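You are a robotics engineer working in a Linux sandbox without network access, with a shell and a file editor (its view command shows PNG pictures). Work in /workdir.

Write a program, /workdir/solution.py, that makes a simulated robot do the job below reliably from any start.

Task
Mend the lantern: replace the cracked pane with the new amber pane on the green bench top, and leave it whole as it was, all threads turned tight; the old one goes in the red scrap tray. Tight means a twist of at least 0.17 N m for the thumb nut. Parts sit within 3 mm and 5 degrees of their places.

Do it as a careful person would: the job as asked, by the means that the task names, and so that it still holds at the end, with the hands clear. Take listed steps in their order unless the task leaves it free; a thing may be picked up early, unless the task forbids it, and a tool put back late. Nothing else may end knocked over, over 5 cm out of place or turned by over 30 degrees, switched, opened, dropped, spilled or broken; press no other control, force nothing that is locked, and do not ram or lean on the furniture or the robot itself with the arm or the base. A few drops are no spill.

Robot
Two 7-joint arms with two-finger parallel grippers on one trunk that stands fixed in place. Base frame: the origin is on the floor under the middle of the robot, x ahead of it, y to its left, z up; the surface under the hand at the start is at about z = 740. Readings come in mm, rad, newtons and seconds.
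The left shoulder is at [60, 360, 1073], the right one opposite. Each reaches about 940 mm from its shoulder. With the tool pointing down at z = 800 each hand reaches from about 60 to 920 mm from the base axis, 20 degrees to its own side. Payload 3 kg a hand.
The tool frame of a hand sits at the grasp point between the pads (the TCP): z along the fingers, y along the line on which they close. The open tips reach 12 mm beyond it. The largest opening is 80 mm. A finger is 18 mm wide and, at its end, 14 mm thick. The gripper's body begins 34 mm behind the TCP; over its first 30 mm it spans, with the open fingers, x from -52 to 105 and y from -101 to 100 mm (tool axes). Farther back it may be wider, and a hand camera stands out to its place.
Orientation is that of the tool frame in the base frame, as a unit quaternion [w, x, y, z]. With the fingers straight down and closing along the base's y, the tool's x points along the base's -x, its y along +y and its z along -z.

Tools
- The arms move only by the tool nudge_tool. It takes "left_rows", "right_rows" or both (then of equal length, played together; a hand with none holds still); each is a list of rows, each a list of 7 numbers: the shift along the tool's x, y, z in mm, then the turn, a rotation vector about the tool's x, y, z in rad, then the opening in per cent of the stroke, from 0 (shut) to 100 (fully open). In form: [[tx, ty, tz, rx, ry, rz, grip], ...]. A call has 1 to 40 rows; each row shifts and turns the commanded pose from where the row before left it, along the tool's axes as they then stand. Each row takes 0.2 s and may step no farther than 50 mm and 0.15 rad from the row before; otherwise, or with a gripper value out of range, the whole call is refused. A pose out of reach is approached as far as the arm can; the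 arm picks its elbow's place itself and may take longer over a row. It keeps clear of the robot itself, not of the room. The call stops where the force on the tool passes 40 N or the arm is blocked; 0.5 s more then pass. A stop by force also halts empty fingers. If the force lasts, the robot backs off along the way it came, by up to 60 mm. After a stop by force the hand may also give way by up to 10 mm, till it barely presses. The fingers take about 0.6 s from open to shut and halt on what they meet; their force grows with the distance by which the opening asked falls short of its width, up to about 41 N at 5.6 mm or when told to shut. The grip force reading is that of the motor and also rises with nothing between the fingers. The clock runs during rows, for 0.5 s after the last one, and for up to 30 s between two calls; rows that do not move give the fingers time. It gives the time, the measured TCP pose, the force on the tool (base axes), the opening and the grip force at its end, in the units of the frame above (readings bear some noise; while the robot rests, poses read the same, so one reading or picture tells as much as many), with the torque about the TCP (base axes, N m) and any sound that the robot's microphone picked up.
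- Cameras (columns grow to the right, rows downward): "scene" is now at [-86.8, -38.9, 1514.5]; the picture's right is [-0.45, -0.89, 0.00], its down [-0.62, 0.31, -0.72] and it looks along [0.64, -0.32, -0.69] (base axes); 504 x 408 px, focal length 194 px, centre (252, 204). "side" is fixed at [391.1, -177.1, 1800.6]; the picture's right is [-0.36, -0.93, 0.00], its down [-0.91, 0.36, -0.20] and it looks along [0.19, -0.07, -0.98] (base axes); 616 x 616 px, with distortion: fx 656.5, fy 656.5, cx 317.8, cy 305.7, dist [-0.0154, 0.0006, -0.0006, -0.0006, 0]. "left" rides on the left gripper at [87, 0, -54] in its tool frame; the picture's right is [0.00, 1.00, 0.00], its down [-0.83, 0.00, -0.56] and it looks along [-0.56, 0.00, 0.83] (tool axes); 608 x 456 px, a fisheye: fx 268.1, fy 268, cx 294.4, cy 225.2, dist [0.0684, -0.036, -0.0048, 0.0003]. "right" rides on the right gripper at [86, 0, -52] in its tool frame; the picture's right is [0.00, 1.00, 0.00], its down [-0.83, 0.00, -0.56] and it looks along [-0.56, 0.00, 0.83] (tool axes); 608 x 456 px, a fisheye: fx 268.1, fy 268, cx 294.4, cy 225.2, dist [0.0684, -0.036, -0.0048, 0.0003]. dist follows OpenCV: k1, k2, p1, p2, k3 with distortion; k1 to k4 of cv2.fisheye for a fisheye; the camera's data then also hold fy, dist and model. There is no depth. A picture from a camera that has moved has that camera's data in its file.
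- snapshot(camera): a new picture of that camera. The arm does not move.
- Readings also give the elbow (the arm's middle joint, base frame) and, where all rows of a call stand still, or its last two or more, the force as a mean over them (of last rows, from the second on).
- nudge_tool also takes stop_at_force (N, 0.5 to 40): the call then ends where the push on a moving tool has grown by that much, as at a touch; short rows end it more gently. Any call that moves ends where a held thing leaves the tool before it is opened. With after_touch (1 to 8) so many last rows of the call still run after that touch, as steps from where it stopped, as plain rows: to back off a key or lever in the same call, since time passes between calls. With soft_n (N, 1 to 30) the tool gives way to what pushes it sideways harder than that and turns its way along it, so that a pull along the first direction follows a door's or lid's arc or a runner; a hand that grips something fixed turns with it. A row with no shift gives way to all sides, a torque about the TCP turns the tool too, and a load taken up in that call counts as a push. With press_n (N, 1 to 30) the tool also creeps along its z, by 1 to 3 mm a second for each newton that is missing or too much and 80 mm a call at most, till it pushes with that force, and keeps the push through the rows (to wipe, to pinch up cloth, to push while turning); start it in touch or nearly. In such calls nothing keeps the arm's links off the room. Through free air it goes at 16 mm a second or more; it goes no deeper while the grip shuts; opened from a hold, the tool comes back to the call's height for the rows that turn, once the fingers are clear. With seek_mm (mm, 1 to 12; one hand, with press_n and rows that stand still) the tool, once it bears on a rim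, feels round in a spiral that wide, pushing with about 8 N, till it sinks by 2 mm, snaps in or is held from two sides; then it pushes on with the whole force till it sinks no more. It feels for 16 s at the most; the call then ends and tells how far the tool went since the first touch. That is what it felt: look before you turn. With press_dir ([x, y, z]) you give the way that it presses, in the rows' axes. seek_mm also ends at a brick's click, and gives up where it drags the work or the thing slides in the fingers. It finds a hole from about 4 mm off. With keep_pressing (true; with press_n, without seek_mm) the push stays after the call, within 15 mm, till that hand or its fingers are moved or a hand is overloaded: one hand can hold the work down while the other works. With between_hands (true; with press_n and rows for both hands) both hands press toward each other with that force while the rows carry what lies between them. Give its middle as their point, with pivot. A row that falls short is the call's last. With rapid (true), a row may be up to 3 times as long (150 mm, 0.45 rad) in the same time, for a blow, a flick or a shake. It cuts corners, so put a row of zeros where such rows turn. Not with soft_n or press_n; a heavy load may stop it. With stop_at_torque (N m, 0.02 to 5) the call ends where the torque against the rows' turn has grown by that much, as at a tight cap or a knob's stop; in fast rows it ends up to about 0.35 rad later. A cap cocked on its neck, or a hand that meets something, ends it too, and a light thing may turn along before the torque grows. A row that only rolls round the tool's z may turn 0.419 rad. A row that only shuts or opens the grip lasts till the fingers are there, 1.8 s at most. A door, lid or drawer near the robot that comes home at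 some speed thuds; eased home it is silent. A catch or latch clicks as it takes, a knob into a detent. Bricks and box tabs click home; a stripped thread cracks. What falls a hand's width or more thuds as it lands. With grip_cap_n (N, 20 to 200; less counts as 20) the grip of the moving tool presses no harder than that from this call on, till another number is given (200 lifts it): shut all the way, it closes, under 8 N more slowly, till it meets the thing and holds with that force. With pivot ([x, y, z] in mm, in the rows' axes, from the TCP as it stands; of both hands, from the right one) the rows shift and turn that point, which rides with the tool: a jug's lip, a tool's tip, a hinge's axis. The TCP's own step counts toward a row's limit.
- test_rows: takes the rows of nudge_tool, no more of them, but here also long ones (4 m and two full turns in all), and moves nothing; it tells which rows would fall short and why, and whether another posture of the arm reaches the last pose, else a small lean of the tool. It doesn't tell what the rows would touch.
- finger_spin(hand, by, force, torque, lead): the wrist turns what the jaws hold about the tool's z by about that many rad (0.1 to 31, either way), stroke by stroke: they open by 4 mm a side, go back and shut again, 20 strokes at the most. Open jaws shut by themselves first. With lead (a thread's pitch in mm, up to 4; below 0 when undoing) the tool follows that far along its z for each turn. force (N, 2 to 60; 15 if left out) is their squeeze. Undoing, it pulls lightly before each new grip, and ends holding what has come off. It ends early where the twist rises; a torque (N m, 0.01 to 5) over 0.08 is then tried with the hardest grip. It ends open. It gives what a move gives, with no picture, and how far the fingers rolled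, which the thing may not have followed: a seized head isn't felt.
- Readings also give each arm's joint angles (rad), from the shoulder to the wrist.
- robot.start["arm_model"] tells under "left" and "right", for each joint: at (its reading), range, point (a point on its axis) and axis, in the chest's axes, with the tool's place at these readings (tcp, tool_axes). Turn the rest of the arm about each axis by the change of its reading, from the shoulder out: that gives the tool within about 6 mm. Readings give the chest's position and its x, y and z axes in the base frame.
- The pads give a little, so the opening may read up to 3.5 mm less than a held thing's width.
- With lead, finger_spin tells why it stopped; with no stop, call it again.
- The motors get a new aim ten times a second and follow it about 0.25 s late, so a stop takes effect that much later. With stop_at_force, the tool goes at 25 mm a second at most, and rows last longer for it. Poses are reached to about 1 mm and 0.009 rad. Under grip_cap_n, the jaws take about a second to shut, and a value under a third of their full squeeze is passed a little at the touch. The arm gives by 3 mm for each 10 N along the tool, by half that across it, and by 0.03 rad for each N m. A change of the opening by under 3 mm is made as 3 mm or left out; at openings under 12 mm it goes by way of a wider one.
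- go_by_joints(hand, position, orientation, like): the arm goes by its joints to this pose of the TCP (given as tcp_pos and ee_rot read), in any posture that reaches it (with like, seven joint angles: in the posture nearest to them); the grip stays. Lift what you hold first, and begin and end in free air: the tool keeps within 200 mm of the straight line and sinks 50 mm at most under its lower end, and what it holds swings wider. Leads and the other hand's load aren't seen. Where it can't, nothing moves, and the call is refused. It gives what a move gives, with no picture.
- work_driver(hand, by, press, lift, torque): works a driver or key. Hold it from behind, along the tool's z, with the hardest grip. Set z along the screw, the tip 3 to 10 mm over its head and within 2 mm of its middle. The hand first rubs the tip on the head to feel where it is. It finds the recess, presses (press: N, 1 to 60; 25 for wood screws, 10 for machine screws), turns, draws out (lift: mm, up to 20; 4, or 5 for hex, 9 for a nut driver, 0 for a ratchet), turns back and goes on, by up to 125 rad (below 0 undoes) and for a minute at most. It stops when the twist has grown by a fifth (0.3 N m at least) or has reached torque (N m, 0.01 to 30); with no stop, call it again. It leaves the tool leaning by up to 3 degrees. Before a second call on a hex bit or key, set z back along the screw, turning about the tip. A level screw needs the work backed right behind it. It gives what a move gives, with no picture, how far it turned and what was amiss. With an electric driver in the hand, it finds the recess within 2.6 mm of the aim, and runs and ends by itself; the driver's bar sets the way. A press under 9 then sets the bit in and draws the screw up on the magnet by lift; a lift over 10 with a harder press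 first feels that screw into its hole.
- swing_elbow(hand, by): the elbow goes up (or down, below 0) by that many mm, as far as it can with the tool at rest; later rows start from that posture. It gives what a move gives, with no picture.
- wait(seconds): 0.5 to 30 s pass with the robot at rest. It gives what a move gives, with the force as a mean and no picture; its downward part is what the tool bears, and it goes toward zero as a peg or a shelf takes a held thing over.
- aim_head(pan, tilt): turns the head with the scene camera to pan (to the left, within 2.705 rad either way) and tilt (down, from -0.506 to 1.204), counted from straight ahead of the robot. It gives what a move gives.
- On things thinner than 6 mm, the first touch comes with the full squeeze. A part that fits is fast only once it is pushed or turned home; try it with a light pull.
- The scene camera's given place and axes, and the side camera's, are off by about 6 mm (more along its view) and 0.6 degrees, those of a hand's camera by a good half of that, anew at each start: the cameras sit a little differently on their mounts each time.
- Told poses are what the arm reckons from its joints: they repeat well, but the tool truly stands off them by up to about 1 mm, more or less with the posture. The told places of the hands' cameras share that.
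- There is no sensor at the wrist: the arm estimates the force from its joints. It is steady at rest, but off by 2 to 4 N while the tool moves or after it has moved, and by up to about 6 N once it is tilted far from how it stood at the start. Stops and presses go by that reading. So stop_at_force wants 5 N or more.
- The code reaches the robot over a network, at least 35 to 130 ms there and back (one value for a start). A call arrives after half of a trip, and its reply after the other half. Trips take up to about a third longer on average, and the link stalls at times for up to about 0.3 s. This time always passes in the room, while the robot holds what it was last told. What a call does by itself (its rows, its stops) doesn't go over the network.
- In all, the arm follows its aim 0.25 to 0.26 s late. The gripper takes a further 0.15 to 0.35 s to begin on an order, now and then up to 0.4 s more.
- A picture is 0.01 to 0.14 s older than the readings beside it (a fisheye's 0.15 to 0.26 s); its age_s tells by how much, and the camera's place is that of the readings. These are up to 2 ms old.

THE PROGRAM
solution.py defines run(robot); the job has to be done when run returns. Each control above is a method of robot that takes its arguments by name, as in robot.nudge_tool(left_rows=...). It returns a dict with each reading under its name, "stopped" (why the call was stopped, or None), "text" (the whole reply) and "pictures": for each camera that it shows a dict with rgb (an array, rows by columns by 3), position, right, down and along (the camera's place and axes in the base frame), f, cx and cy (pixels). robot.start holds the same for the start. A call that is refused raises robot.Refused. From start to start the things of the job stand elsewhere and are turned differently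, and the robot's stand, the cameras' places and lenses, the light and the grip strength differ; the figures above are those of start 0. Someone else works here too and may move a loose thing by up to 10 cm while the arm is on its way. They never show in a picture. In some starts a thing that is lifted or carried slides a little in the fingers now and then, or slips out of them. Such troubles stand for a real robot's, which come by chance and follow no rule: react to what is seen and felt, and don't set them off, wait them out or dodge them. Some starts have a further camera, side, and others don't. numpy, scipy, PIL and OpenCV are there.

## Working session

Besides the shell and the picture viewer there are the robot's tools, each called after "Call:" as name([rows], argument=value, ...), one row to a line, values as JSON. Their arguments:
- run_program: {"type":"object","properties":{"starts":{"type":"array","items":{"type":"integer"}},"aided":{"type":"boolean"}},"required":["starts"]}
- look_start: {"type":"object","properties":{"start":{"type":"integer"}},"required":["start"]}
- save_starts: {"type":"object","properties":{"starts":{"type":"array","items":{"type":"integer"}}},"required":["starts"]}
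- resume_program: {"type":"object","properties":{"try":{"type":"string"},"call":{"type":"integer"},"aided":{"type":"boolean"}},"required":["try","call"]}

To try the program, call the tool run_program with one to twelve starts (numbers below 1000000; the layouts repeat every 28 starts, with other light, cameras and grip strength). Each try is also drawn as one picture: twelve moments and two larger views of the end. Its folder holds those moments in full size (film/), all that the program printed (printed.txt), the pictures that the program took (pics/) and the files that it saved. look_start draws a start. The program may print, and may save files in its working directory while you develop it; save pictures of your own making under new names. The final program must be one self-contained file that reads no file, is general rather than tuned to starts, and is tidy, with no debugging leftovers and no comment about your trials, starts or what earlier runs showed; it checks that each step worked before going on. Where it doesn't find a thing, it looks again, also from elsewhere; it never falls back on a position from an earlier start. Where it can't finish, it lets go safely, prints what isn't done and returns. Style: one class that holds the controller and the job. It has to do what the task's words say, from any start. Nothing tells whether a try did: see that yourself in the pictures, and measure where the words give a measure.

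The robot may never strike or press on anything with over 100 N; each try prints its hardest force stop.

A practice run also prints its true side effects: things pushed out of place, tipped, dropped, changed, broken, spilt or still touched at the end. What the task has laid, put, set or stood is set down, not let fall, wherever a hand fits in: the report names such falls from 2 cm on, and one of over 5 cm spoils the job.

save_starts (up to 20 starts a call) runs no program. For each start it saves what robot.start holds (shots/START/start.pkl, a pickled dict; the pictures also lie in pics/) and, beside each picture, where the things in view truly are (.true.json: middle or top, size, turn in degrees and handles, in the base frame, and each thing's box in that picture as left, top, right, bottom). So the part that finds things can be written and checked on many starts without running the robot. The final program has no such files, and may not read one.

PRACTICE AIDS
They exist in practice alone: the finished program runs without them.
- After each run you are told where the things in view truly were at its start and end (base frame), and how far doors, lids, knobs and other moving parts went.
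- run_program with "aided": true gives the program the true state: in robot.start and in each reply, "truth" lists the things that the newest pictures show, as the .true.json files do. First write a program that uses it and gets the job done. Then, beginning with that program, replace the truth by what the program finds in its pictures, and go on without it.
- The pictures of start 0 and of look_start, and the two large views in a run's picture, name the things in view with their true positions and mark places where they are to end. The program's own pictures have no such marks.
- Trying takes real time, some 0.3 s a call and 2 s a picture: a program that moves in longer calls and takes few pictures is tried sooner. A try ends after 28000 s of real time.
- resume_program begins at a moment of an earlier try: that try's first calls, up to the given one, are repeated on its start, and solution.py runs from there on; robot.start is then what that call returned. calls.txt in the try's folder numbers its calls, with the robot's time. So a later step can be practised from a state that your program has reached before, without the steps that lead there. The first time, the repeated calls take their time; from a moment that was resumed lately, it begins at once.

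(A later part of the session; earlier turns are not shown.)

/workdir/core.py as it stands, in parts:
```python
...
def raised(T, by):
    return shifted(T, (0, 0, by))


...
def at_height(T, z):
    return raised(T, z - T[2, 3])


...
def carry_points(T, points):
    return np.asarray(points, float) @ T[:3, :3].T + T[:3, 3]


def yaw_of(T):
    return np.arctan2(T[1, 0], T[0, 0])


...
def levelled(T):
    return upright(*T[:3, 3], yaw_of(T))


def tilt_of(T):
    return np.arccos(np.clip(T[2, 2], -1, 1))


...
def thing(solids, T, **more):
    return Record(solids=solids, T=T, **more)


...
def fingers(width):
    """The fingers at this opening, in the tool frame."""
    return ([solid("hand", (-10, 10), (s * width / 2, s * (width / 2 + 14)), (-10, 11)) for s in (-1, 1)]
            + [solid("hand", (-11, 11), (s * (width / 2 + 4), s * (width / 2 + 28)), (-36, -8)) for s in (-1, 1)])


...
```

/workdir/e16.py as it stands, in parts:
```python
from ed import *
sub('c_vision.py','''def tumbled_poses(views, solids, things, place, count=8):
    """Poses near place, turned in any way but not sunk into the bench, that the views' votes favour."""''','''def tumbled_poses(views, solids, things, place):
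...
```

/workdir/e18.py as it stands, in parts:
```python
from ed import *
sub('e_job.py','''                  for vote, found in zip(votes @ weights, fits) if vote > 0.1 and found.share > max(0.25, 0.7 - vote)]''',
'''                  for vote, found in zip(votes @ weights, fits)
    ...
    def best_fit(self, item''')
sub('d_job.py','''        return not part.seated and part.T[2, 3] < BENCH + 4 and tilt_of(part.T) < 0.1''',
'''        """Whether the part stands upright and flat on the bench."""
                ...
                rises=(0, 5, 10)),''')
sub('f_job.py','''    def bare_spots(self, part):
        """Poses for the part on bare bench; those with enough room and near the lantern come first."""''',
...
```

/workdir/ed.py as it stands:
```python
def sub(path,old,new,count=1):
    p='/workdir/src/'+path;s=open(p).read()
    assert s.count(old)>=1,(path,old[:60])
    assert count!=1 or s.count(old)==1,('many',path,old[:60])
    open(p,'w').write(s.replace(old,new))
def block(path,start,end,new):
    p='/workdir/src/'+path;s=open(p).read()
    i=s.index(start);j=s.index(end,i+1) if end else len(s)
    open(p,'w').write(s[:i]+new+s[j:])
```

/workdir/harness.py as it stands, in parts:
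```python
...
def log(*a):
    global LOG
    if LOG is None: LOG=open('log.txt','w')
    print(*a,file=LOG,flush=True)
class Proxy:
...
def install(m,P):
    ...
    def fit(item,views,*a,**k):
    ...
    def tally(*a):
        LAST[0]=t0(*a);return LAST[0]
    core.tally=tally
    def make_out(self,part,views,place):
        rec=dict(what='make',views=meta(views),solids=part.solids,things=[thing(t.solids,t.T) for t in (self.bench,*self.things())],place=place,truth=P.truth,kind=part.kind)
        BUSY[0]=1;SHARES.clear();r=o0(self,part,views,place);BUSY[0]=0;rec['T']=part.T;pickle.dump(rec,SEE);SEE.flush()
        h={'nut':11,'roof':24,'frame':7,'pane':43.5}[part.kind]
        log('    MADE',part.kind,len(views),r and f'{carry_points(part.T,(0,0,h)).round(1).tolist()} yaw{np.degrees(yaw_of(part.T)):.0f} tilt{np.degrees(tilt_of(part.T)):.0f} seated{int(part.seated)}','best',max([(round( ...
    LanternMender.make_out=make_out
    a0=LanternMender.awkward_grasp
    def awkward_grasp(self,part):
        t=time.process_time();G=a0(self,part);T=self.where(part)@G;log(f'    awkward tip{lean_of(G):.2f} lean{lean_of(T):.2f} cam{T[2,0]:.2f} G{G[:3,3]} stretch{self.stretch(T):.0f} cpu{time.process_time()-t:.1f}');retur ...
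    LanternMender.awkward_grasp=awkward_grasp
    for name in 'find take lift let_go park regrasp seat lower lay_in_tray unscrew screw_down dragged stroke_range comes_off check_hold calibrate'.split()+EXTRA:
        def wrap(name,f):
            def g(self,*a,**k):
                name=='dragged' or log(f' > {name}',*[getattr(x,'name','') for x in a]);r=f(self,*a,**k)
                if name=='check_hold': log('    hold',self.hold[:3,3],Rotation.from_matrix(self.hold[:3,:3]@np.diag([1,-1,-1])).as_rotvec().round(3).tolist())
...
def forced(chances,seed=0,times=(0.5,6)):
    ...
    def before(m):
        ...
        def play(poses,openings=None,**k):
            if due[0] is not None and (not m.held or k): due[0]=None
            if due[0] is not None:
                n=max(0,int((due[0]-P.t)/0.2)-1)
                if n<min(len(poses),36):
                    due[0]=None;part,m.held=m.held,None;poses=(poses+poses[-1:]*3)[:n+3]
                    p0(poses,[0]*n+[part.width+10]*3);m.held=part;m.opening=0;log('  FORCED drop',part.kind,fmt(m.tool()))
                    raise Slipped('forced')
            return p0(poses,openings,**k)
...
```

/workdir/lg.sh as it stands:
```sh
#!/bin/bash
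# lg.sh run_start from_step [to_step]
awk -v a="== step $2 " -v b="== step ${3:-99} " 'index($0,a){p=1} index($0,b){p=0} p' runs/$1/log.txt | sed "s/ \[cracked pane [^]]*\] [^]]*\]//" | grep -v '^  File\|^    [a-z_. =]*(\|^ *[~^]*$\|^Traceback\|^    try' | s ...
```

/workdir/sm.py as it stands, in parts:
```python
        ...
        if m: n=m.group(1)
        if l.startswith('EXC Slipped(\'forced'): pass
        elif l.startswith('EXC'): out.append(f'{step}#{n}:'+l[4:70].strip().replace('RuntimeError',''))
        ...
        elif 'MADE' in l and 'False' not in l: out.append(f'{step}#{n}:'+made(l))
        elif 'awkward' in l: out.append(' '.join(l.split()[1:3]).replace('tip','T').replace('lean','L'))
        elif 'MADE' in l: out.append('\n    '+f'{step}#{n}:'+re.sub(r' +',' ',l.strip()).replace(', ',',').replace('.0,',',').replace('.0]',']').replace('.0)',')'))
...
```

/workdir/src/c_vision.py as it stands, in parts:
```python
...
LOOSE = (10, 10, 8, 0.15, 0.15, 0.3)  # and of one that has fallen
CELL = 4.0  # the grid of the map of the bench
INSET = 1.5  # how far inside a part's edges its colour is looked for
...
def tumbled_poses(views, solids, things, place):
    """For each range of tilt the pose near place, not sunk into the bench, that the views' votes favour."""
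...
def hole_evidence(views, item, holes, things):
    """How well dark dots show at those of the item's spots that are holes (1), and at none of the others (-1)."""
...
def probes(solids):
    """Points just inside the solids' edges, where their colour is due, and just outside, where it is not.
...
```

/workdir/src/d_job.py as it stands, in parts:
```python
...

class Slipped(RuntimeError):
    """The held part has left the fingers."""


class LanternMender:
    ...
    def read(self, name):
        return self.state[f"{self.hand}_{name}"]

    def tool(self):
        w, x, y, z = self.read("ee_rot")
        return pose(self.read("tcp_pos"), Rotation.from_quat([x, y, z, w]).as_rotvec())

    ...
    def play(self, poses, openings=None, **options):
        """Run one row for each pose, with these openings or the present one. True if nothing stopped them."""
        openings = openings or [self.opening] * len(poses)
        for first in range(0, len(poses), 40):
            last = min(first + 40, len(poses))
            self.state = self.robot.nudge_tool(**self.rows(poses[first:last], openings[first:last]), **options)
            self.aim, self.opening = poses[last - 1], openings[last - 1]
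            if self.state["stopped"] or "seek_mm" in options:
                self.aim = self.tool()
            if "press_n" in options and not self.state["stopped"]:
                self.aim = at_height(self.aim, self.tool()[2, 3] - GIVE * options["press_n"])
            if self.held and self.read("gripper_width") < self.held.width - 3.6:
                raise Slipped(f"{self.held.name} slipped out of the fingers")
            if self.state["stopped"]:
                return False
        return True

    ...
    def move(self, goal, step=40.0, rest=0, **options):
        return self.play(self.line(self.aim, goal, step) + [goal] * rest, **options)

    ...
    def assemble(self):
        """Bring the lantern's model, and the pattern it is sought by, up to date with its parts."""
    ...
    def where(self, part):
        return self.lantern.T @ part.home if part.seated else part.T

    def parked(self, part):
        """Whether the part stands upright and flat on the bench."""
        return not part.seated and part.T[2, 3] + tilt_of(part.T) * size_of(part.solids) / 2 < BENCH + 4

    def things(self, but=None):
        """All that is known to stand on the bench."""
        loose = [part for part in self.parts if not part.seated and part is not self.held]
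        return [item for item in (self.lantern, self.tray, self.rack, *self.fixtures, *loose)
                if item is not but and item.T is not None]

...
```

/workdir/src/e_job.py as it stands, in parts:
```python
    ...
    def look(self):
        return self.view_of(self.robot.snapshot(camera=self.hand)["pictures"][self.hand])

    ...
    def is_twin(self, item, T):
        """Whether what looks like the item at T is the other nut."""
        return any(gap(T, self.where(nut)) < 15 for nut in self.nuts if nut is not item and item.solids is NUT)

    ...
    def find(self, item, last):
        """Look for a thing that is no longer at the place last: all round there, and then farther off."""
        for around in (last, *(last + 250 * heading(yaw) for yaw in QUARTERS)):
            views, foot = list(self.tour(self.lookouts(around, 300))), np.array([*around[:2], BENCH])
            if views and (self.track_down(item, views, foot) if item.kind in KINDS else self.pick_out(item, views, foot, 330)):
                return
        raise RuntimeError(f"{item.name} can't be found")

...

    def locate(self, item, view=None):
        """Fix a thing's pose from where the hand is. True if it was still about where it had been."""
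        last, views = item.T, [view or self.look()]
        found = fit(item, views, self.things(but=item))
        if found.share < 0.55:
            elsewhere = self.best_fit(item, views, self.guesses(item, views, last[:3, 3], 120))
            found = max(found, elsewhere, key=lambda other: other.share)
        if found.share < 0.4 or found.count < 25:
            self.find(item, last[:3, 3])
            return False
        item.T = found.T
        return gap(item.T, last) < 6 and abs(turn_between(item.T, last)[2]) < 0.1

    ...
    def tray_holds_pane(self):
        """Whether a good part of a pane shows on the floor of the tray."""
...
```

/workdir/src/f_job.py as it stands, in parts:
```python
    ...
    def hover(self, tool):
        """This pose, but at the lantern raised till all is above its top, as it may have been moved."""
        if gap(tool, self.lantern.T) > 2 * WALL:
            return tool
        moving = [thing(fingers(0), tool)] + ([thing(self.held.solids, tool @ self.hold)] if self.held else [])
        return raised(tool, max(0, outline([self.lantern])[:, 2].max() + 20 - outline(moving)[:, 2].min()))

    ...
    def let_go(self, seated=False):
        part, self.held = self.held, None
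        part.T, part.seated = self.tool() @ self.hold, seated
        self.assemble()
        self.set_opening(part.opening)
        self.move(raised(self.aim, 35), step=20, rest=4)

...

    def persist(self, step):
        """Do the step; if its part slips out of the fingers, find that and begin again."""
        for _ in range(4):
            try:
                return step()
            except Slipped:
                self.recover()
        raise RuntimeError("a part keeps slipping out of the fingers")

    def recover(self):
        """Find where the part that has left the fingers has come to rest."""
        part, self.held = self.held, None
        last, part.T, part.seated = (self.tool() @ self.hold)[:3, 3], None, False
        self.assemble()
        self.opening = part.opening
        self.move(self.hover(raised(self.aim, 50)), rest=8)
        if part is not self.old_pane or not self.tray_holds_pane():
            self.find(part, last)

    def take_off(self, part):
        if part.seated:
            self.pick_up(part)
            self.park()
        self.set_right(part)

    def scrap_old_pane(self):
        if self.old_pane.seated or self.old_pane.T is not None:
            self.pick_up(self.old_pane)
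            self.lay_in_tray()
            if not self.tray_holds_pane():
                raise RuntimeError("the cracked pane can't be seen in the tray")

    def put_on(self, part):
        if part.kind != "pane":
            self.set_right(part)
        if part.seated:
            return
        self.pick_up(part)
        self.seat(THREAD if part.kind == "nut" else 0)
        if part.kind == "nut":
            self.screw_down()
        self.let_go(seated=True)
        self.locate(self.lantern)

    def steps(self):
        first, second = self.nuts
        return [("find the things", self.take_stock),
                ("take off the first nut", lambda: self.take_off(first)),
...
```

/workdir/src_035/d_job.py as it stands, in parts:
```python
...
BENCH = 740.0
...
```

```bash
cd /workdir && cat > e19.py <<'E'
from ed import *
sub('c_vision.py','''CELL = 4.0''','''SNUG = (0.5, 0.5, 0.5, 0.005, 0.005, 0.01)  # and of one that sits in its place
CELL = 4.0''')
sub('d_job.py','''class Slipped(RuntimeError):
    """The held part has left the fingers."""
''','''class Astray(RuntimeError):
    """A part has left the fingers, or isn't where it was put."""

    def __init__(self, part, how):
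        super().__init__(f"{part.name} {how}")
        self.part = part
''')
sub('d_job.py','''raise Slipped(f"{self.held.name} slipped out of the fingers")''','''raise Astray(self.held, "slipped out of the fingers")''')
block('e_job.py','    def make_out(','    def locate(','''    def sits_in_place(self, part, views, least=0.4):
        """Whether these views show the part's edges where they are due when it sits in the lantern."""
        return fit(thing(part.solids, self.lantern.T @ part.home), views, self.things(), SNUG, (3, 2, 2)).share > least

    def make_out(self, part, views, place):
        """Give a part that may have come to rest in any way the pose in which these views show it."""
        others, (points, weights) = self.things(), probes(part.solids)
        guesses = tumbled_poses(views, part.solids, [self.bench, *others], place)
        fits = [fit(thing(part.solids, T), views, others, LOOSE) for guess in guesses for T in (guess, guess @ part.mimic)]
        votes = tally(views, part.solids, [self.bench, *others], np.array([carry_points(found.T, points) for found in fits]))
        likely = [(vote + found.share + hole_evidence(views, thing(part.solids, found.T), part.holes, others), found)
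                  for vote, found in zip(votes @ weights, fits)
                  if vote > 0.3 and found.share > max(0.25, 1.2 - vote) and not self.is_twin(part, found.T)]
        best = max(likely, key=lambda entry: entry[0], default=(0, None))[1]
        part.seated = part.kind != "nut" and self.sits_in_place(part, views, 0.4 if part.kind == "pane" or not best else 0.8 * best.share)
        if best and not part.seated:
            part.T = max(best.T, best.T @ part.flip, key=lambda T: T[2, 2])
            part.fallen = part.kind == "pane" or not self.parked(part)
            if self.parked(part):
                part.T = at_height(levelled(part.T), BENCH)
        self.assemble()
        return part.seated or part.T is not None

''')
block('f_job.py','    def persist(','    def take_off(','''    def persist(self, step):
        """Do the step; if its part goes astray, find that and begin again."""
        for tries_left in range(4, -1, -1):
            try:
                return step()
            except Astray as trouble:
                if not tries_left:
                    raise
                self.recover(trouble.part)

    def recover(self, part):
        """Find where the part that was in the fingers last has come to rest."""
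        last = (self.tool() @ self.hold)[:3, 3]
        self.held, part.T, part.seated = None, None, False
        self.assemble()
        self.opening = part.opening
        self.move(self.hover(raised(self.aim, 50)), rest=8)
        if part is not self.old_pane or not self.tray_holds_pane():
            self.find(part, last)

''')
sub('f_job.py','''raise RuntimeError("the cracked pane can't be seen in the tray")''','''raise Astray(self.old_pane, "can't be seen in the tray")''')
sub('f_job.py','''        self.let_go(seated=True)
        self.locate(self.lantern)
''','''        self.let_go(seated=True)
        view = self.look()
        self.locate(self.lantern, view)
        if part.kind != "nut" and not self.sits_in_place(part, [view]):
            raise Astray(part, "doesn't sit in its place")
''')
E
python e19.py && ./build.sh && python - <<'E'
s=open('/workdir/harness.py').read()
s=s.replace("raise Slipped('forced')","raise Astray(part,'forced')")
s=s.replace("r and f'{carry_points(part.T,(0,0,h))","r and f'{carry_points(self.where(part),(0,0,h))").replace("yaw_of(part.T)):.0f} tilt{np.degrees(tilt_of(part.T))","yaw_of(self.where(part))):.0f} tilt{np.degrees(tilt_of(self.where(part)))")
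s=s.replace("    a0=LanternMender.awkward_grasp","""    i0=LanternMender.sits_in_place
    def sits_in_place(self,part,views,least=.4):
        f=f0(thing(part.solids,self.lantern.T@part.home),views,self.things(),SNUG,(3,2,2));log(f'    SITS {part.kind} {len(views)}v {f.share:.2f} n{f.count}');b=BUSY[0];BUSY[0]=1;r=i0(self,part,views,least);BUSY[0]=b;return r
    LanternMender.sits_in_place=sits_in_place
    a0=LanternMender.awkward_grasp""")
open('/workdir/harness.py','w').write(s)
s=open('/workdir/sm.py').read()
s=s.replace("""l.startswith('EXC Slipped(\\'forced')""","l.startswith('EXC') and 'forced' in l").replace("        elif 'awkward' in l:","        elif 'SITS' in l: out.append(l.split()[1][0]+l.split()[3])\n        elif 'awkward' in l:")
open('/workdir/sm.py','w').write(s)
E
grep -n "forced" sm.py; cp stub.py solution.py
```

```text
14:        if l.startswith('EXC') and 'forced' in l: pass
```

Call:
run_program(starts=[16], aided=true)

```text
start 16: the program ran to its end; ended at 786 s after 427 calls; force stops 0; side effects: none; picture: runs/052_start16/film.png
truly, at the start (base frame, mm): white lantern middle [528.0, -316.0, 807.0], turned -106.0 degrees; amber pane middle [542.0, -266.0, 795.0], turned -16.0 degrees; amber pane middle [513.0, -366.0, 795.0], turned -16.0 degrees; amber pane middle [620.0, -505.0, 791.0], turned -90.0 degrees; lantern frame middle [528.0, -316.0, 847.0], turned -106.0 degrees; lantern roof middle [528.0, -316.0, 878.0], turned -106.0 degrees; thumb nut middle [493.0, -251.0, 871.0], turned -106.0 degrees; thumb nut middle [563.0, -380.0, 871.0], turned -106.0 degrees; cracked pane middle [478.0, -301.0, 795.0], turned -106.0 degrees; red scrap tray top [480.0, -520.0, 744.0], turned -90.0 degrees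; red scrap tray middle [480.0, -520.0, 752.0], turned -90.0 degrees; leaflet middle [794.0, -144.0, 885.0], turned -91.0 degrees
truly, at the end (base frame, mm): white lantern middle [525.0, -316.0, 807.0], turned -108.0 degrees; amber pane middle [541.0, -266.0, 795.0], turned -18.0 degrees; amber pane middle [475.0, -301.0, 795.0], turned 72.0 degrees; lantern frame middle [525.0, -316.0, 847.0], turned -108.0 degrees; lantern roof middle [525.0, -316.0, 878.0], turned -108.0 degrees; thumb nut middle [491.0, -251.0, 871.0], turned -117.0 degrees; thumb nut middle [559.0, -382.0, 871.0], turned -101.0 degrees; cracked pane middle [479.0, -525.0, 746.0], turned 164.0 degrees; red scrap tray top [480.0, -520.0, 744.0], turned -90.0 degrees; red scrap tray middle [480.0, -520.0, 752.0], turned -90.0 degrees
The lantern is mended.
```

```bash
cd /workdir && python sm.py 052 14 | cut -c1-900
```

```text
start16 p0.75 | f0.77 | r0.79 
```

Call:
run_program(starts=[100,101,102,103,104,105,106,107,108,109,110,111], aided=true)

```text
start 100: the program ran to its end; ended at 824 s after 413 calls; force stops 0; side effects: none; picture: runs/053_start100/film.png
truly, at the start (base frame, mm): white lantern middle [528.0, -316.0, 807.0], turned -106.0 degrees; amber pane middle [542.0, -266.0, 795.0], turned -16.0 degrees; amber pane middle [513.0, -366.0, 795.0], turned -16.0 degrees; amber pane middle [620.0, -505.0, 791.0], turned -90.0 degrees; lantern frame middle [528.0, -316.0, 847.0], turned -106.0 degrees; lantern roof middle [528.0, -316.0, 878.0], turned -106.0 degrees; thumb nut middle [493.0, -251.0, 871.0], turned -106.0 degrees; thumb nut middle [563.0, -380.0, 871.0], turned -106.0 degrees; cracked pane middle [478.0, -301.0, 795.0], turned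 -106.0 degrees; red scrap tray top [480.0, -520.0, 744.0], turned -90.0 degrees; red scrap tray middle [480.0, -520.0, 752.0], turned -90.0 degrees; leaflet middle [794.0, -144.0, 885.0], turned -91.0 degrees
truly, at the end (base frame, mm): white lantern middle [528.0, -314.0, 807.0], turned -120.0 degrees; amber pane middle [554.0, -269.0, 795.0], turned -30.0 degrees; amber pane middle [502.0, -359.0, 795.0], turned -30.0 degrees; amber pane middle [483.0, -288.0, 795.0], turned 60.0 degrees; lantern frame middle [528.0, -314.0, 847.0], turned -120.0 degrees; lantern roof middle [528.0, -314.0, 878.0], turned -120.0 degrees; thumb nut middle [508.0, -243.0, 871.0], turned -138.0 degrees; thumb nut middle [547.0, -385.0, 871.0], turned 67.0 degrees; cracked pane middle [480.0, -526.0, 746.0], turned 165.0 degrees; red scrap tray top [480.0, -520.0, 744.0], turned -90.0 degrees; red scrap tray middle [480.0, -520.0, 752.0], turned -90.0 degrees
The lantern is mended.

start 101: the program ran to its end; ended at 952 s after 534 calls; force stops 0; side effects: none; picture: runs/053_start101/film.png
truly, at the start (base frame, mm): white lantern middle [658.0, 233.0, 807.0], turned 29.0 degrees; amber pane middle [633.0, 278.0, 795.0], turned 29.0 degrees; amber pane middle [612.0, 208.0, 795.0], turned 119.0 degrees; amber pane middle [866.0, 81.0, 791.0], turned -45.0 degrees; lantern frame middle [658.0, 233.0, 847.0], turned 29.0 degrees; lantern roof middle [658.0, 233.0, 878.0], turned 29.0 degrees; thumb nut middle [637.0, 162.0, 871.0], turned 29.0 degrees; thumb nut middle [678.0, 303.0, 871.0], turned 29.0 degrees; cracked pane middle [683.0, 187.0, 795.0], turned 29.0 degrees; red scrap tray top [768.0, 6.0, 744.0], turned -135.0 degrees; leaflet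 middle [643.0, 506.0, 885.0], turned -43.0 degrees
truly, at the end (base frame, mm): white lantern middle [660.0, 238.0, 807.0], turned 29.0 degrees; amber pane middle [614.0, 213.0, 795.0], turned 119.0 degrees; amber pane middle [685.0, 193.0, 795.0], turned 29.0 degrees; lantern frame middle [660.0, 238.0, 847.0], turned 30.0 degrees; lantern roof middle [660.0, 238.0, 878.0], turned 30.0 degrees; thumb nut middle [639.0, 168.0, 871.0], turned 87.0 degrees; thumb nut middle [680.0, 309.0, 871.0], turned -165.0 degrees; cracked pane middle [769.0, 6.0, 746.0], turned -45.0 degrees; red scrap tray top [768.0, 6.0, 744.0], turned -135.0 degrees; leaflet middle [643.0, 506.0, 885.0], turned -43.0 degrees
The lantern is mended.

start 102: the program ran to its end; ended at 783 s after 424 calls; force stops 0; side effects: none; picture: runs/053_start102/film.png
truly, at the start (base frame, mm): white lantern middle [634.0, 257.0, 807.0], turned -36.0 degrees; amber pane middle [592.0, 288.0, 795.0], turned 54.0 degrees; amber pane middle [676.0, 226.0, 795.0], turned 54.0 degrees; amber pane middle [902.0, -25.0, 791.0], turned -45.0 degrees; lantern frame middle [634.0, 257.0, 847.0], turned -36.0 degrees; lantern roof middle [634.0, 257.0, 878.0], turned -36.0 degrees; thumb nut middle [561.0, 246.0, 871.0], turned -36.0 degrees; thumb nut middle [707.0, 268.0, 871.0], turned -36.0 degrees; cracked pane middle [603.0, 215.0, 795.0], turned -36.0 degrees; red scrap tray top [711.0, 24.0, 744.0], turned 119.0 degrees; red scrap tray middle [711.0, 24.0, 752.0], turned 119.0 degrees; leaflet middle [748.0, 407.0, 885.0], turned -42.0 degrees
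truly, at the end (base frame, mm): white lantern middle [635.0, 258.0, 807.0], turned -38.0 degrees; amber pane middle [593.0, 290.0, 795.0], turned 52.0 degrees; amber pane middle [675.0, 226.0, 795.0], turned 52.0 degrees; amber pane middle [602.0, 217.0, 795.0], turned -38.0 degrees; lantern frame middle [634.0, 258.0, 847.0], turned -38.0 degrees; lantern roof middle [634.0, 258.0, 878.0], turned -38.0 degrees; thumb nut middle [562.0, 249.0, 871.0], turned 83.0 degrees; thumb nut middle [708.0, 267.0, 871.0], turned 173.0 degrees; cracked pane middle [705.0, 17.0, 746.0], turned -46.0 degrees; red scrap tray top [707.0, 20.0, 744.0], turned 119.0 degrees
The lantern is mended.

start 103: the program ran to its end; ended at 125 s after 54 calls; force stops 1, the hardest at 40 N; side effects: none; picture: runs/053_start103/film.png
truly, at the start (base frame, mm): white lantern middle [517.0, 338.0, 807.0], turned -55.0 degrees; amber pane middle [487.0, 381.0, 795.0], turned 35.0 degrees; amber pane middle [546.0, 296.0, 795.0], turned 35.0 degrees; amber pane middle [866.0, 81.0, 791.0], turned -45.0 degrees; lantern frame middle [517.0, 338.0, 847.0], turned -55.0 degrees; lantern roof middle [517.0, 338.0, 878.0], turned -55.0 degrees; thumb nut middle [444.0, 351.0, 871.0], turned -55.0 degrees; thumb nut middle [589.0, 325.0, 871.0], turned -55.0 degrees; cracked pane middle [474.0, 309.0, 795.0], turned -55.0 degrees; red scrap tray top [660.0, 128.0, 744.0], turned 149.0 degrees; red scrap tray middle [660.0, 128.0, 752.0], turned 149.0 degrees; leaflet middle [707.0, 478.0, 885.0], turned -37.0 degrees; light switch rocker middle [520.0, 803.0, 1193.0], turned to 7.0 degrees (shut -7.0, open 7.0)
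truly, at the end (base frame, mm): white lantern middle [517.0, 338.0, 807.0], turned -55.0 degrees; amber pane middle [487.0, 381.0, 795.0], turned 35.0 degrees; amber pane middle [546.0, 296.0, 795.0], turned 35.0 degrees; amber pane middle [866.0, 81.0, 791.0], turned -45.0 degrees; lantern frame middle [517.0, 338.0, 847.0], turned -55.0 degrees; lantern roof middle [517.0, 338.0, 878.0], turned -55.0 degrees; thumb nut middle [444.0, 351.0, 871.0], turned -55.0 degrees; thumb nut middle [589.0, 325.0, 871.0], turned -55.0 degrees; cracked pane middle [474.0, 309.0, 795.0], turned -55.0 degrees; red scrap tray top [660.0, 128.0, 744.0], turned 149.0 degrees
truly, parts that move: light switch rocker turns from -7 (shut) to 7 (open) degrees: 7 at the start, 7 to 7 on the way, 7 at the end
Stopped: the arm met something on its way. Not done: find the things, take off the first nut, take off the second nut, take off the roof, take off the frame, put the cracked pane in the tray, put in the new pane, put on the frame, put on the roof, screw on the first nut, screw on the second nut, draw back.

start 104: the program ran to its end; ended at 735 s after 397 calls; force stops 0; side effects: none; picture: runs/053_start104/film.png
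truly, at the start (base frame, mm): white lantern middle [480.0, -256.0, 807.0], turned -119.0 degrees; amber pane middle [505.0, -211.0, 795.0], turned -29.0 degrees; amber pane middle [455.0, -302.0, 795.0], turned -29.0 degrees; amber pane middle [570.0, -605.0, 791.0], turned -90.0 degrees; lantern frame middle [480.0, -256.0, 847.0], turned -119.0 degrees; lantern roof middle [480.0, -256.0, 878.0], turned -119.0 degrees; thumb nut middle [459.0, -186.0, 871.0], turned -119.0 degrees; thumb nut middle [500.0, -327.0, 871.0], turned -119.0 degrees; cracked pane middle [434.0, -231.0, 795.0], turned -119.0 degrees; red scrap tray top [430.0, -620.0, 744.0], turned -90.0 degrees; red scrap tray middle [430.0, -620.0, 752.0], turned -90.0 degrees; leaflet middle [667.0, -238.0, 885.0], turned -93.0 degrees
truly, at the end (base frame, mm): white lantern middle [479.0, -258.0, 807.0], turned -119.0 degrees; amber pane middle [505.0, -212.0, 795.0], turned -29.0 degrees; amber pane middle [453.0, -303.0, 795.0], turned -29.0 degrees; amber pane middle [434.0, -233.0, 795.0], turned 61.0 degrees; lantern frame middle [478.0, -258.0, 847.0], turned -119.0 degrees; lantern roof middle [478.0, -258.0, 878.0], turned -119.0 degrees; thumb nut middle [459.0, -187.0, 871.0], turned -70.0 degrees; thumb nut middle [498.0, -329.0, 871.0], turned -128.0 degrees; cracked pane middle [432.0, -621.0, 746.0], turned 165.0 degrees; red scrap tray top [430.0, -620.0, 744.0], turned -90.0 degrees; leaflet middle [667.0, -238.0, 885.0], turned -93.0 degrees
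The lantern is mended.

start 105: the program ran to its end; ended at 881 s after 495 calls; force stops 0; side effects: none; picture: runs/053_start105/film.png
truly, at the start (base frame, mm): white lantern middle [588.0, -133.0, 807.0], turned -29.0 degrees; amber pane middle [543.0, -108.0, 795.0], turned 61.0 degrees; amber pane middle [620.0, -505.0, 791.0], turned -90.0 degrees; lantern frame middle [588.0, -133.0, 847.0], turned -29.0 degrees; lantern roof middle [588.0, -133.0, 878.0], turned -29.0 degrees; thumb nut middle [518.0, -153.0, 871.0], turned -29.0 degrees; thumb nut middle [659.0, -114.0, 871.0], turned -29.0 degrees; cracked pane middle [563.0, -179.0, 795.0], turned -29.0 degrees; red scrap tray top [491.0, -456.0, 744.0], turned -126.0 degrees; red scrap tray middle [491.0, -456.0, 752.0], turned -126.0 degrees; leaflet middle [795.0, -50.0, 885.0], turned -95.0 degrees
truly, at the end (base frame, mm): white lantern middle [590.0, -131.0, 807.0], turned -30.0 degrees; amber pane middle [545.0, -105.0, 795.0], turned 60.0 degrees; amber pane middle [564.0, -176.0, 795.0], turned -30.0 degrees; lantern frame middle [591.0, -132.0, 847.0], turned -30.0 degrees; lantern roof middle [590.0, -131.0, 878.0], turned -30.0 degrees; thumb nut middle [519.0, -150.0, 871.0], turned -2.0 degrees; thumb nut middle [662.0, -113.0, 871.0], turned 147.0 degrees; cracked pane middle [493.0, -452.0, 746.0], turned -21.0 degrees; red scrap tray top [491.0, -456.0, 744.0], turned -126.0 degrees; red scrap tray middle [491.0, -456.0, 752.0], turned -126.0 degrees
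The lantern is mended.

start 106: the program ran to its end; ended at 785 s after 434 calls; force stops 0; side effects: none; picture: runs/053_start106/film.png
truly, at the start (base frame, mm): white lantern middle [440.0, -191.0, 807.0], turned -88.0 degrees; amber pane middle [491.0, -190.0, 795.0], turned -88.0 degrees; amber pane middle [438.0, -139.0, 795.0], turned 2.0 degrees; amber pane middle [441.0, -243.0, 795.0], turned 2.0 degrees; amber pane middle [570.0, -505.0, 791.0], turned -90.0 degrees; lantern frame middle [440.0, -191.0, 847.0], turned -88.0 degrees; lantern roof middle [440.0, -191.0, 878.0], turned -88.0 degrees; thumb nut middle [386.0, -141.0, 871.0], turned -88.0 degrees; thumb nut middle [493.0, -242.0, 871.0], turned -88.0 degrees; cracked pane middle [388.0, -193.0, 795.0], turned -88.0 degrees; red scrap tray top [448.0, -467.0, 744.0], turned -14.0 degrees; leaflet middle [703.0, -61.0, 885.0], turned -79.0 degrees; red scrap tray middle [448.0, -467.0, 752.0], turned -14.0 degrees
truly, at the end (base frame, mm): white lantern middle [434.0, -190.0, 807.0], turned -91.0 degrees; amber pane middle [487.0, -191.0, 795.0], turned -91.0 degrees; amber pane middle [435.0, -138.0, 795.0], turned -1.0 degrees; amber pane middle [434.0, -242.0, 795.0], turned -1.0 degrees; amber pane middle [382.0, -190.0, 795.0], turned 89.0 degrees; lantern frame middle [434.0, -190.0, 847.0], turned -91.0 degrees; lantern roof middle [434.0, -190.0, 878.0], turned -91.0 degrees; thumb nut middle [383.0, -138.0, 871.0], turned -113.0 degrees; thumb nut middle [486.0, -243.0, 871.0], turned -87.0 degrees; cracked pane middle [452.0, -453.0, 746.0], turned 166.0 degrees; red scrap tray top [448.0, -467.0, 744.0], turned -14.0 degrees; red scrap tray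 middle [448.0, -467.0, 752.0], turned -14.0 degrees
The lantern is mended.

start 107: the program ran to its end; ended at 725 s after 363 calls; force stops 0; side effects: none; picture: runs/053_start107/film.png
truly, at the start (base frame, mm): white lantern middle [447.0, -340.0, 807.0], turned -122.0 degrees; amber pane middle [491.0, -368.0, 795.0], turned -122.0 degrees; amber pane middle [474.0, -296.0, 795.0], turned -32.0 degrees; amber pane middle [420.0, -385.0, 795.0], turned -32.0 degrees; amber pane middle [570.0, -555.0, 791.0], turned -90.0 degrees; lantern frame middle [447.0, -340.0, 847.0], turned -122.0 degrees; lantern roof middle [447.0, -340.0, 878.0], turned -122.0 degrees; thumb nut middle [430.0, -269.0, 871.0], turned -122.0 degrees; thumb nut middle [464.0, -412.0, 871.0], turned -122.0 degrees; cracked pane middle [403.0, -313.0, 795.0], turned -122.0 degrees; red scrap tray top [430.0, -570.0, 744.0], turned -90.0 degrees; red scrap tray middle [430.0, -570.0, 752.0], turned -90.0 degrees; leaflet middle [713.0, -162.0, 885.0], turned -99.0 degrees
truly, at the end (base frame, mm): white lantern middle [443.0, -337.0, 807.0], turned -128.0 degrees; amber pane middle [484.0, -370.0, 795.0], turned -128.0 degrees; amber pane middle [476.0, -297.0, 795.0], turned -38.0 degrees; amber pane middle [411.0, -379.0, 795.0], turned -38.0 degrees; amber pane middle [402.0, -306.0, 795.0], turned 52.0 degrees; lantern frame middle [443.0, -337.0, 847.0], turned -128.0 degrees; lantern roof middle [443.0, -337.0, 878.0], turned -128.0 degrees; thumb nut middle [434.0, -264.0, 871.0], turned -166.0 degrees; thumb nut middle [452.0, -410.0, 871.0], turned -133.0 degrees; cracked pane middle [428.0, -575.0, 746.0], turned 165.0 degrees; red scrap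 tray top [430.0, -570.0, 744.0], turned -90.0 degrees
The lantern is mended.

start 108: the program ran to its end; ended at 786 s after 424 calls; force stops 0; side effects: none; picture: runs/053_start108/film.png
truly, at the start (base frame, mm): white lantern middle [707.0, 69.0, 807.0], turned -74.0 degrees; amber pane middle [693.0, 119.0, 795.0], turned 16.0 degrees; amber pane middle [722.0, 19.0, 795.0], turned 16.0 degrees; amber pane middle [902.0, -25.0, 791.0], turned -45.0 degrees; lantern frame middle [707.0, 69.0, 847.0], turned -74.0 degrees; lantern roof middle [707.0, 69.0, 878.0], turned -74.0 degrees; thumb nut middle [643.0, 105.0, 871.0], turned -74.0 degrees; thumb nut middle [772.0, 34.0, 871.0], turned -74.0 degrees; cracked pane middle [657.0, 55.0, 795.0], turned -74.0 degrees; red scrap tray top [813.0, -134.0, 744.0], turned -45.0 degrees; leaflet middle [741.0, 317.0, 885.0], turned -51.0 degrees; red scrap tray middle [813.0, -134.0, 752.0], turned -45.0 degrees
truly, at the end (base frame, mm): white lantern middle [715.0, 75.0, 807.0], turned -82.0 degrees; amber pane middle [767.0, 82.0, 795.0], turned -82.0 degrees; amber pane middle [708.0, 126.0, 795.0], turned 8.0 degrees; amber pane middle [723.0, 23.0, 795.0], turned 8.0 degrees; amber pane middle [664.0, 67.0, 795.0], turned 98.0 degrees; lantern frame middle [715.0, 75.0, 847.0], turned -82.0 degrees; lantern roof middle [715.0, 75.0, 878.0], turned -82.0 degrees; thumb nut middle [656.0, 119.0, 871.0], turned 20.0 degrees; thumb nut middle [774.0, 31.0, 871.0], turned 49.0 degrees; cracked pane middle [813.0, -134.0, 746.0], turned -120.0 degrees; red scrap tray top [813.0, -134.0, 744.0], turned -45.0 degrees; light switch rocker middle [555.0, 697.0, 1193.0], turned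 to 7.0 degrees (shut -7.0, open 7.0)
truly, parts that move: light switch rocker turns from -7 (shut) to 7 (open) degrees: 7 at the start, 7 to 7 on the way, 7 at the end
The lantern is mended.

start 109: the program ran to its end; ended at 773 s after 388 calls; force stops 0; side effects: none; picture: runs/053_start109/film.png
truly, at the start (base frame, mm): white lantern middle [425.0, -257.0, 807.0], turned -140.0 degrees; amber pane middle [458.0, -297.0, 795.0], turned -140.0 degrees; amber pane middle [385.0, -290.0, 795.0], turned -50.0 degrees; amber pane middle [520.0, -605.0, 791.0], turned -90.0 degrees; lantern frame middle [425.0, -257.0, 847.0], turned -140.0 degrees; lantern roof middle [425.0, -257.0, 878.0], turned -140.0 degrees; thumb nut middle [431.0, -184.0, 871.0], turned -140.0 degrees; thumb nut middle [418.0, -330.0, 871.0], turned -140.0 degrees; cracked pane middle [391.0, -217.0, 795.0], turned -140.0 degrees; red scrap tray top [380.0, -620.0, 744.0], turned -90.0 degrees; red scrap tray middle [380.0, -620.0, 752.0], turned -90.0 degrees; leaflet middle [672.0, -138.0, 885.0], turned -79.0 degrees; light switch rocker middle [786.0, 150.0, 1193.0], turned to 7.0 degrees (shut -7.0, open 7.0)
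truly, at the end (base frame, mm): white lantern middle [424.0, -256.0, 807.0], turned -141.0 degrees; amber pane middle [457.0, -297.0, 795.0], turned -141.0 degrees; amber pane middle [383.0, -289.0, 795.0], turned -51.0 degrees; amber pane middle [391.0, -216.0, 795.0], turned 39.0 degrees; lantern frame middle [424.0, -256.0, 847.0], turned -141.0 degrees; lantern roof middle [424.0, -256.0, 878.0], turned -141.0 degrees; thumb nut middle [431.0, -183.0, 871.0], turned -99.0 degrees; thumb nut middle [416.0, -329.0, 871.0], turned -81.0 degrees; cracked pane middle [382.0, -613.0, 746.0], turned 165.0 degrees; red scrap tray top [380.0, -620.0, 744.0], turned -90.0 degrees
truly, parts that move: light switch rocker turns from -7 (shut) to 7 (open) degrees: 7 at the start, 7 to 7 on the way, 7 at the end
The lantern is mended.

start 110: the program ran to its end; ended at 731 s after 393 calls; force stops 0; side effects: none; picture: runs/053_start110/film.png
truly, at the start (base frame, mm): white lantern middle [591.0, 123.0, 807.0], turned -80.0 degrees; amber pane middle [642.0, 132.0, 795.0], turned -80.0 degrees; amber pane middle [582.0, 175.0, 795.0], turned 10.0 degrees; amber pane middle [599.0, 72.0, 795.0], turned 10.0 degrees; amber pane middle [866.0, -60.0, 791.0], turned -45.0 degrees; lantern frame middle [591.0, 123.0, 847.0], turned -80.0 degrees; lantern roof middle [591.0, 123.0, 878.0], turned -80.0 degrees; thumb nut middle [531.0, 166.0, 871.0], turned -80.0 degrees; thumb nut middle [650.0, 81.0, 871.0], turned -80.0 degrees; cracked pane middle [539.0, 115.0, 795.0], turned -80.0 degrees; red scrap tray top [718.0, -108.0, 744.0], turned 179.0 degrees; leaflet middle [667.0, 392.0, 885.0], turned -49.0 degrees; red scrap tray middle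 [718.0, -108.0, 752.0], turned 179.0 degrees
truly, at the end (base frame, mm): white lantern middle [594.0, 126.0, 807.0], turned -81.0 degrees; amber pane middle [645.0, 134.0, 795.0], turned -81.0 degrees; amber pane middle [602.0, 74.0, 795.0], turned 9.0 degrees; amber pane middle [543.0, 117.0, 795.0], turned -81.0 degrees; lantern frame middle [594.0, 126.0, 847.0], turned 99.0 degrees; lantern roof middle [593.0, 126.0, 878.0], turned -81.0 degrees; thumb nut middle [534.0, 169.0, 871.0], turned 32.0 degrees; thumb nut middle [653.0, 82.0, 871.0], turned 35.0 degrees; cracked pane middle [718.0, -103.0, 746.0], turned -16.0 degrees; red scrap tray top [719.0, -103.0, 744.0], turned 179.0 degrees; leaflet middle [667.0, 392.0, 885.0], turned -49.0 degrees
The lantern is mended.

start 111: the program ran to its end; ended at 803 s after 467 calls; force stops 0; side effects: none; picture: runs/053_start111/film.png
truly, at the start (base frame, mm): white lantern middle [586.0, -203.0, 807.0], turned -22.0 degrees; amber pane middle [605.0, -155.0, 795.0], turned -22.0 degrees; amber pane middle [538.0, -184.0, 795.0], turned 68.0 degrees; amber pane middle [620.0, -505.0, 791.0], turned -90.0 degrees; lantern frame middle [586.0, -203.0, 847.0], turned -22.0 degrees; lantern roof middle [586.0, -203.0, 878.0], turned -22.0 degrees; thumb nut middle [518.0, -232.0, 871.0], turned -22.0 degrees; thumb nut middle [654.0, -174.0, 871.0], turned -22.0 degrees; cracked pane middle [566.0, -251.0, 795.0], turned -22.0 degrees; red scrap tray top [484.0, -415.0, 744.0], turned 152.0 degrees; red scrap tray middle [484.0, -415.0, 752.0], turned 152.0 degrees; leaflet middle [784.0, -89.0, 885.0], turned -92.0 degrees
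truly, at the end (base frame, mm): white lantern middle [585.0, -196.0, 807.0], turned -27.0 degrees; amber pane middle [609.0, -150.0, 795.0], turned -27.0 degrees; amber pane middle [538.0, -173.0, 795.0], turned 63.0 degrees; amber pane middle [561.0, -243.0, 795.0], turned -27.0 degrees; lantern frame middle [586.0, -197.0, 847.0], turned -27.0 degrees; lantern roof middle [585.0, -197.0, 878.0], turned -27.0 degrees; thumb nut middle [515.0, -219.0, 871.0], turned -3.0 degrees; thumb nut middle [655.0, -174.0, 871.0], turned 106.0 degrees; cracked pane middle [483.0, -423.0, 746.0], turned -12.0 degrees; red scrap tray top [483.0, -419.0, 744.0], turned 152.0 degrees; red scrap tray middle [483.0, -419.0, 752.0], turned 152.0 degrees
The lantern is mended.
```

```bash
cd /workdir && python sm.py 053 14 | cut -c1-700
```

```text
start100 1#55:Astray('a thumb nut slipped out of the fingers') take_off pick_up | 1#72:nut z876 e2.4 t2/0 q1.65 | T0.00 L0.04 | 6#185:seek | p0.89 | f0.85 | r0.74 
start101 T0.30 L0.30 | p0.36 | 6#221:Astray("the new pane doesn't sit in its place") put_on | p0.70 | 6#238:pane z796 e207.8 t0/90 q0.99 S | f0.79 | 8#260:off [ -0.72 -0.66 -15.3 ] tilt 1 0 | r0.86 | 9#394:off [0.75 1.53 3.14] tilt 0 0 
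start102 T0.70 L0.70 | p0.62 | f0.68 | r0.70 
start103 0#52:STOP40 | 0#52:('the arm met something on its way') take_stock calibr 
start104 p0.59 | f0.89 | r0.70 
start105 1#78:Astray('a thumb nut slipped out of the fingers') take_off pick_up | 1#95:nut z877 e0.4 t2/0 q1.51 | T0.00 L0.03 | 3#150:off [-1.05 0.5 -4.2 ] tilt 1 0 | p0.69 | f0.86 | 8#235:off [-0.1 0.02 -4.42] tilt 1 0 | r0.79 
start106 6#171:seek | p0.65 | f0.85 | r0.68 
start107 6#166:seek | p0.94 | f0.82 | r0.85 
start108 T0.70 L0.70 | p0.68 | f0.69 | r0.70 | 9#225:seek 
start109 p0.62 | f0.86 | r0.89 
start110 T0.55 L0.55 | p0.66 | f0.80 | r0.89 
start111 4#146:off [ 0.15 0.82 -4.76] tilt 0 0 | p0.57 | f0.92 | r0.67 
```

```bash
cd /workdir && W=190 ./lg.sh 053_start103 0 | grep -v "snap$" | head -70
```

```text
== step 0 find the things call 0 t 0 real 0 cpu 0
    search black 0.73@505,339,740/126
    search black 0.36@518,326,740/120
  #3 [2] 2  p[629.5, -26.0, 1140.4] F[0.9, 0.3, 0.3] Mz-0.04 w79.9 q7 0.548
  #4 [5] 14  p[298.4, -430.0, 1150.1] F[2.0, -1.6, -0.1] Mz-0.07 w79.9 q7 -0.002
  #5 [6] 3  p[372.8, 419.1, 1139.8] F[0.8, 0.0, 0.1] Mz0.08 w79.9 q7 -0.213
  #6 [9] 11  p[406.1, 143.6, 1109.9] F[0.9, 0.7, 1.5] Mz-0.18 w79.9 q7 0.278
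  #8 [13] 15  p[424.1, 543.7, 1110.1] F[-0.1, -0.3, 0.6] Mz-0.04 w79.9 q7 -0.468
  #10 [16] 10  p[475.2, 341.1, 1109.9] F[0.4, -0.8, 0.6] Mz0.01 w79.9 q7 -0.072
  #12 [21] 25  p[504.9, 339.8, 1110.2] F[-0.3, 0.1, 0.5] Mz-0.1 w79.9 q7 -2.836
    search black 0.43@508,337,740/122 0.27@530,342,740/128 0.22@525,364,740/145
    fit white lantern 2v share 0.64 n764 (505.2,331.9,740.0 124.3) moved[-2.31 -4.85  0.  ] err[-11.81  -6.05   0.  ] -0.7
    fit white lantern 2v share 0.59 n737 (525.7,346.2,740.0 124.2) moved[-4.33  4.36  0.  ] err[8.67 8.16 0.  ] -0.8
    search paper 0.59@697,475,740/-39
    search paper 0.66@697,471,740/-37
 > calibrate
  #14 [27] 7  p[505.6, 332.9, 1020.1] F[1.2, -0.5, 1.7] Mz0.05 w79.9 q7 -2.944
  #16 [29] 7  p[505.0, 332.5, 939.8] F[0.8, 1.3, 0.2] Mz0.1 w79.9 q7 -2.869
  #18 [33] 13  p[540.6, 159.2, 910.1] F[0.6, -0.4, -0.1] Mz0.13 w79.9 q7 -2.829
  #20 [37] 13  p[646.6, 325.5, 909.0] F[-0.3, -0.5, 2.6] Mz0.07 w79.9 q7 -2.559
  #22 [40] 14  p[505.2, 331.8, 940.4] F[1.2, 0.1, 0.4] Mz0.01 w79.9 q7 -1.468
  #24 [43] 9  p[431.5, 439.0, 910.3] F[0.8, 0.4, -0.3] Mz0.04 w79.9 q7 -1.093
  #26 [47] 16  p[398.1, 259.0, 910.3] F[-0.2, -0.2, 0.6] Mz-0.03 w79.9 q7 0.826
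  #28 [50] 11  p[505.6, 331.9, 939.8] F[0.2, -1.1, 0.3] Mz-0.08 w79.9 q7 1.278
    fit white lantern 8v share 0.20 n923 (506.2,340.2,740.0 125.8) moved[1.03 8.25 0.  ] err[-10.78   2.2    0.  ] 0.8
 > find the lantern 
  #30 [56] 14  p[475.4, 333.3, 1039.5] F[0.7, 0.6, 0.7] Mz0.1 w79.9 q7 0.014
  #32 [59] 14  p[498.5, 302.8, 1039.9] F[-0.7, 0.4, 0.8] Mz-0.11 w79.9 q7 1.407
  #34 [66] 27  p[504.7, 361.8, 1039.7] F[0.5, -0.1, 0.5] Mz0.03 w79.9 q7 -1.513
  #36 [70] 15  p[534.8, 336.9, 1039.6] F[0.9, -0.8, 1.4] Mz-0.1 w79.9 q7 -2.861
    search black 0.27@510,337,740/120 0.19@725,49,740/40 0.17@763,67,740/74
    fit white lantern 4v share 0.15 n384 (506.8,339.0,740.0 117.5) moved[-3.39  2.02  0.  ] err[-10.2    0.97   0.  ] -7.5
    fit white lantern 4v share 0.06 n119 (720.3,49.9,740.0 39.2) moved[-4.93  0.44  0.  ] err[ 203.26 -288.12    0.  ] 4.2
    fit white lantern 4v share 0.09 n149 (760.8,64.7,740.0 68.9) moved[-1.9  -2.23  0.  ] err[ 243.8  -273.28    0.  ] 33.9
  #38 [78] 27  p[724.8, 332.5, 1039.9] F[0.5, 1.3, 0.3] Mz-0.08 w79.9 q7 -0.117
  #40 [82] 15  p[748.8, 302.0, 1039.6] F[0.5, -0.1, 0.6] Mz0.11 w79.9 q7 1.26
  #42 [90] 29  p[754.0, 362.9, 1040.2] F[0.1, 0.7, 0.0] Mz0.15 w79.9 q7 -1.599
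  #44 [94] 15  p[784.6, 338.1, 1040.7] F[0.4, -0.2, 0.5] Mz-0.02 w79.9 q7 -2.902
    search black 0.24@523,339,740/115 0.17@458,639,740/51 0.17@425,662,740/143
    fit white lantern 4v share 0.19 n470 (521.4,338.8,740.0 115.0) moved[-1.26 -0.64  0.  ] err[4.43 0.81 0.  ] -10.0
    fit white lantern 4v share 0.08 n66 (454.2,644.2,740.0 50.9) moved[-3.52  4.7   0.  ] err[-62.83 306.15   0.  ] 15.9
    fit white lantern 4v share 0.08 n71 (436.3,658.8,740.0 141.9) moved[11.06 -3.16  0.  ] err[-80.74 320.79   0.  ] 16.9
  #46 [104] 33  p[479.4, 569.4, 1039.6] F[-0.9, 0.8, 1.4] Mz0.22 w79.9 q7 0.065
  #48 [108] 17  p[418.5, 524.9, 1039.7] F[1.6, 0.1, 2.4] Mz-0.17 w79.9 q7 1.478
  #50 [114] 25  p[403.5, 557.7, 1039.7] F[0.9, -0.2, 1.9] Mz0.06 w79.9 q7 -1.26
  #52 [118] 19  p[553.7, 636.3, 1060.1] F[0.4, -1.4, 0.2] Mz-0.05 w79.9 q7 -2.719 stops so far: 1, the hardest at 40 N row 12: the force on the tool passed its limit at 40 N (the readings ar
EXC RuntimeError('the arm met something on its way') take_stock calibrate find tour follow
 > give_up
  #53 [120] 2 {'stop_at_force': 10} p[552.6, 635.9, 1098.8] F[-3.1, -2.8, -2.9] Mz-0.16 w79.9 q7 -2.684 stops so far: 1, the hardest at 40 N
  #54 [125] 22  p[347.9, 331.8, 1124.2] F[-1.1, -0.1, 0.8] Mz0.08 w79.9 q7 0.133 stops so far: 1, the hardest at 40 N
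== end call 54 t 125 real 133 cpu 15
```

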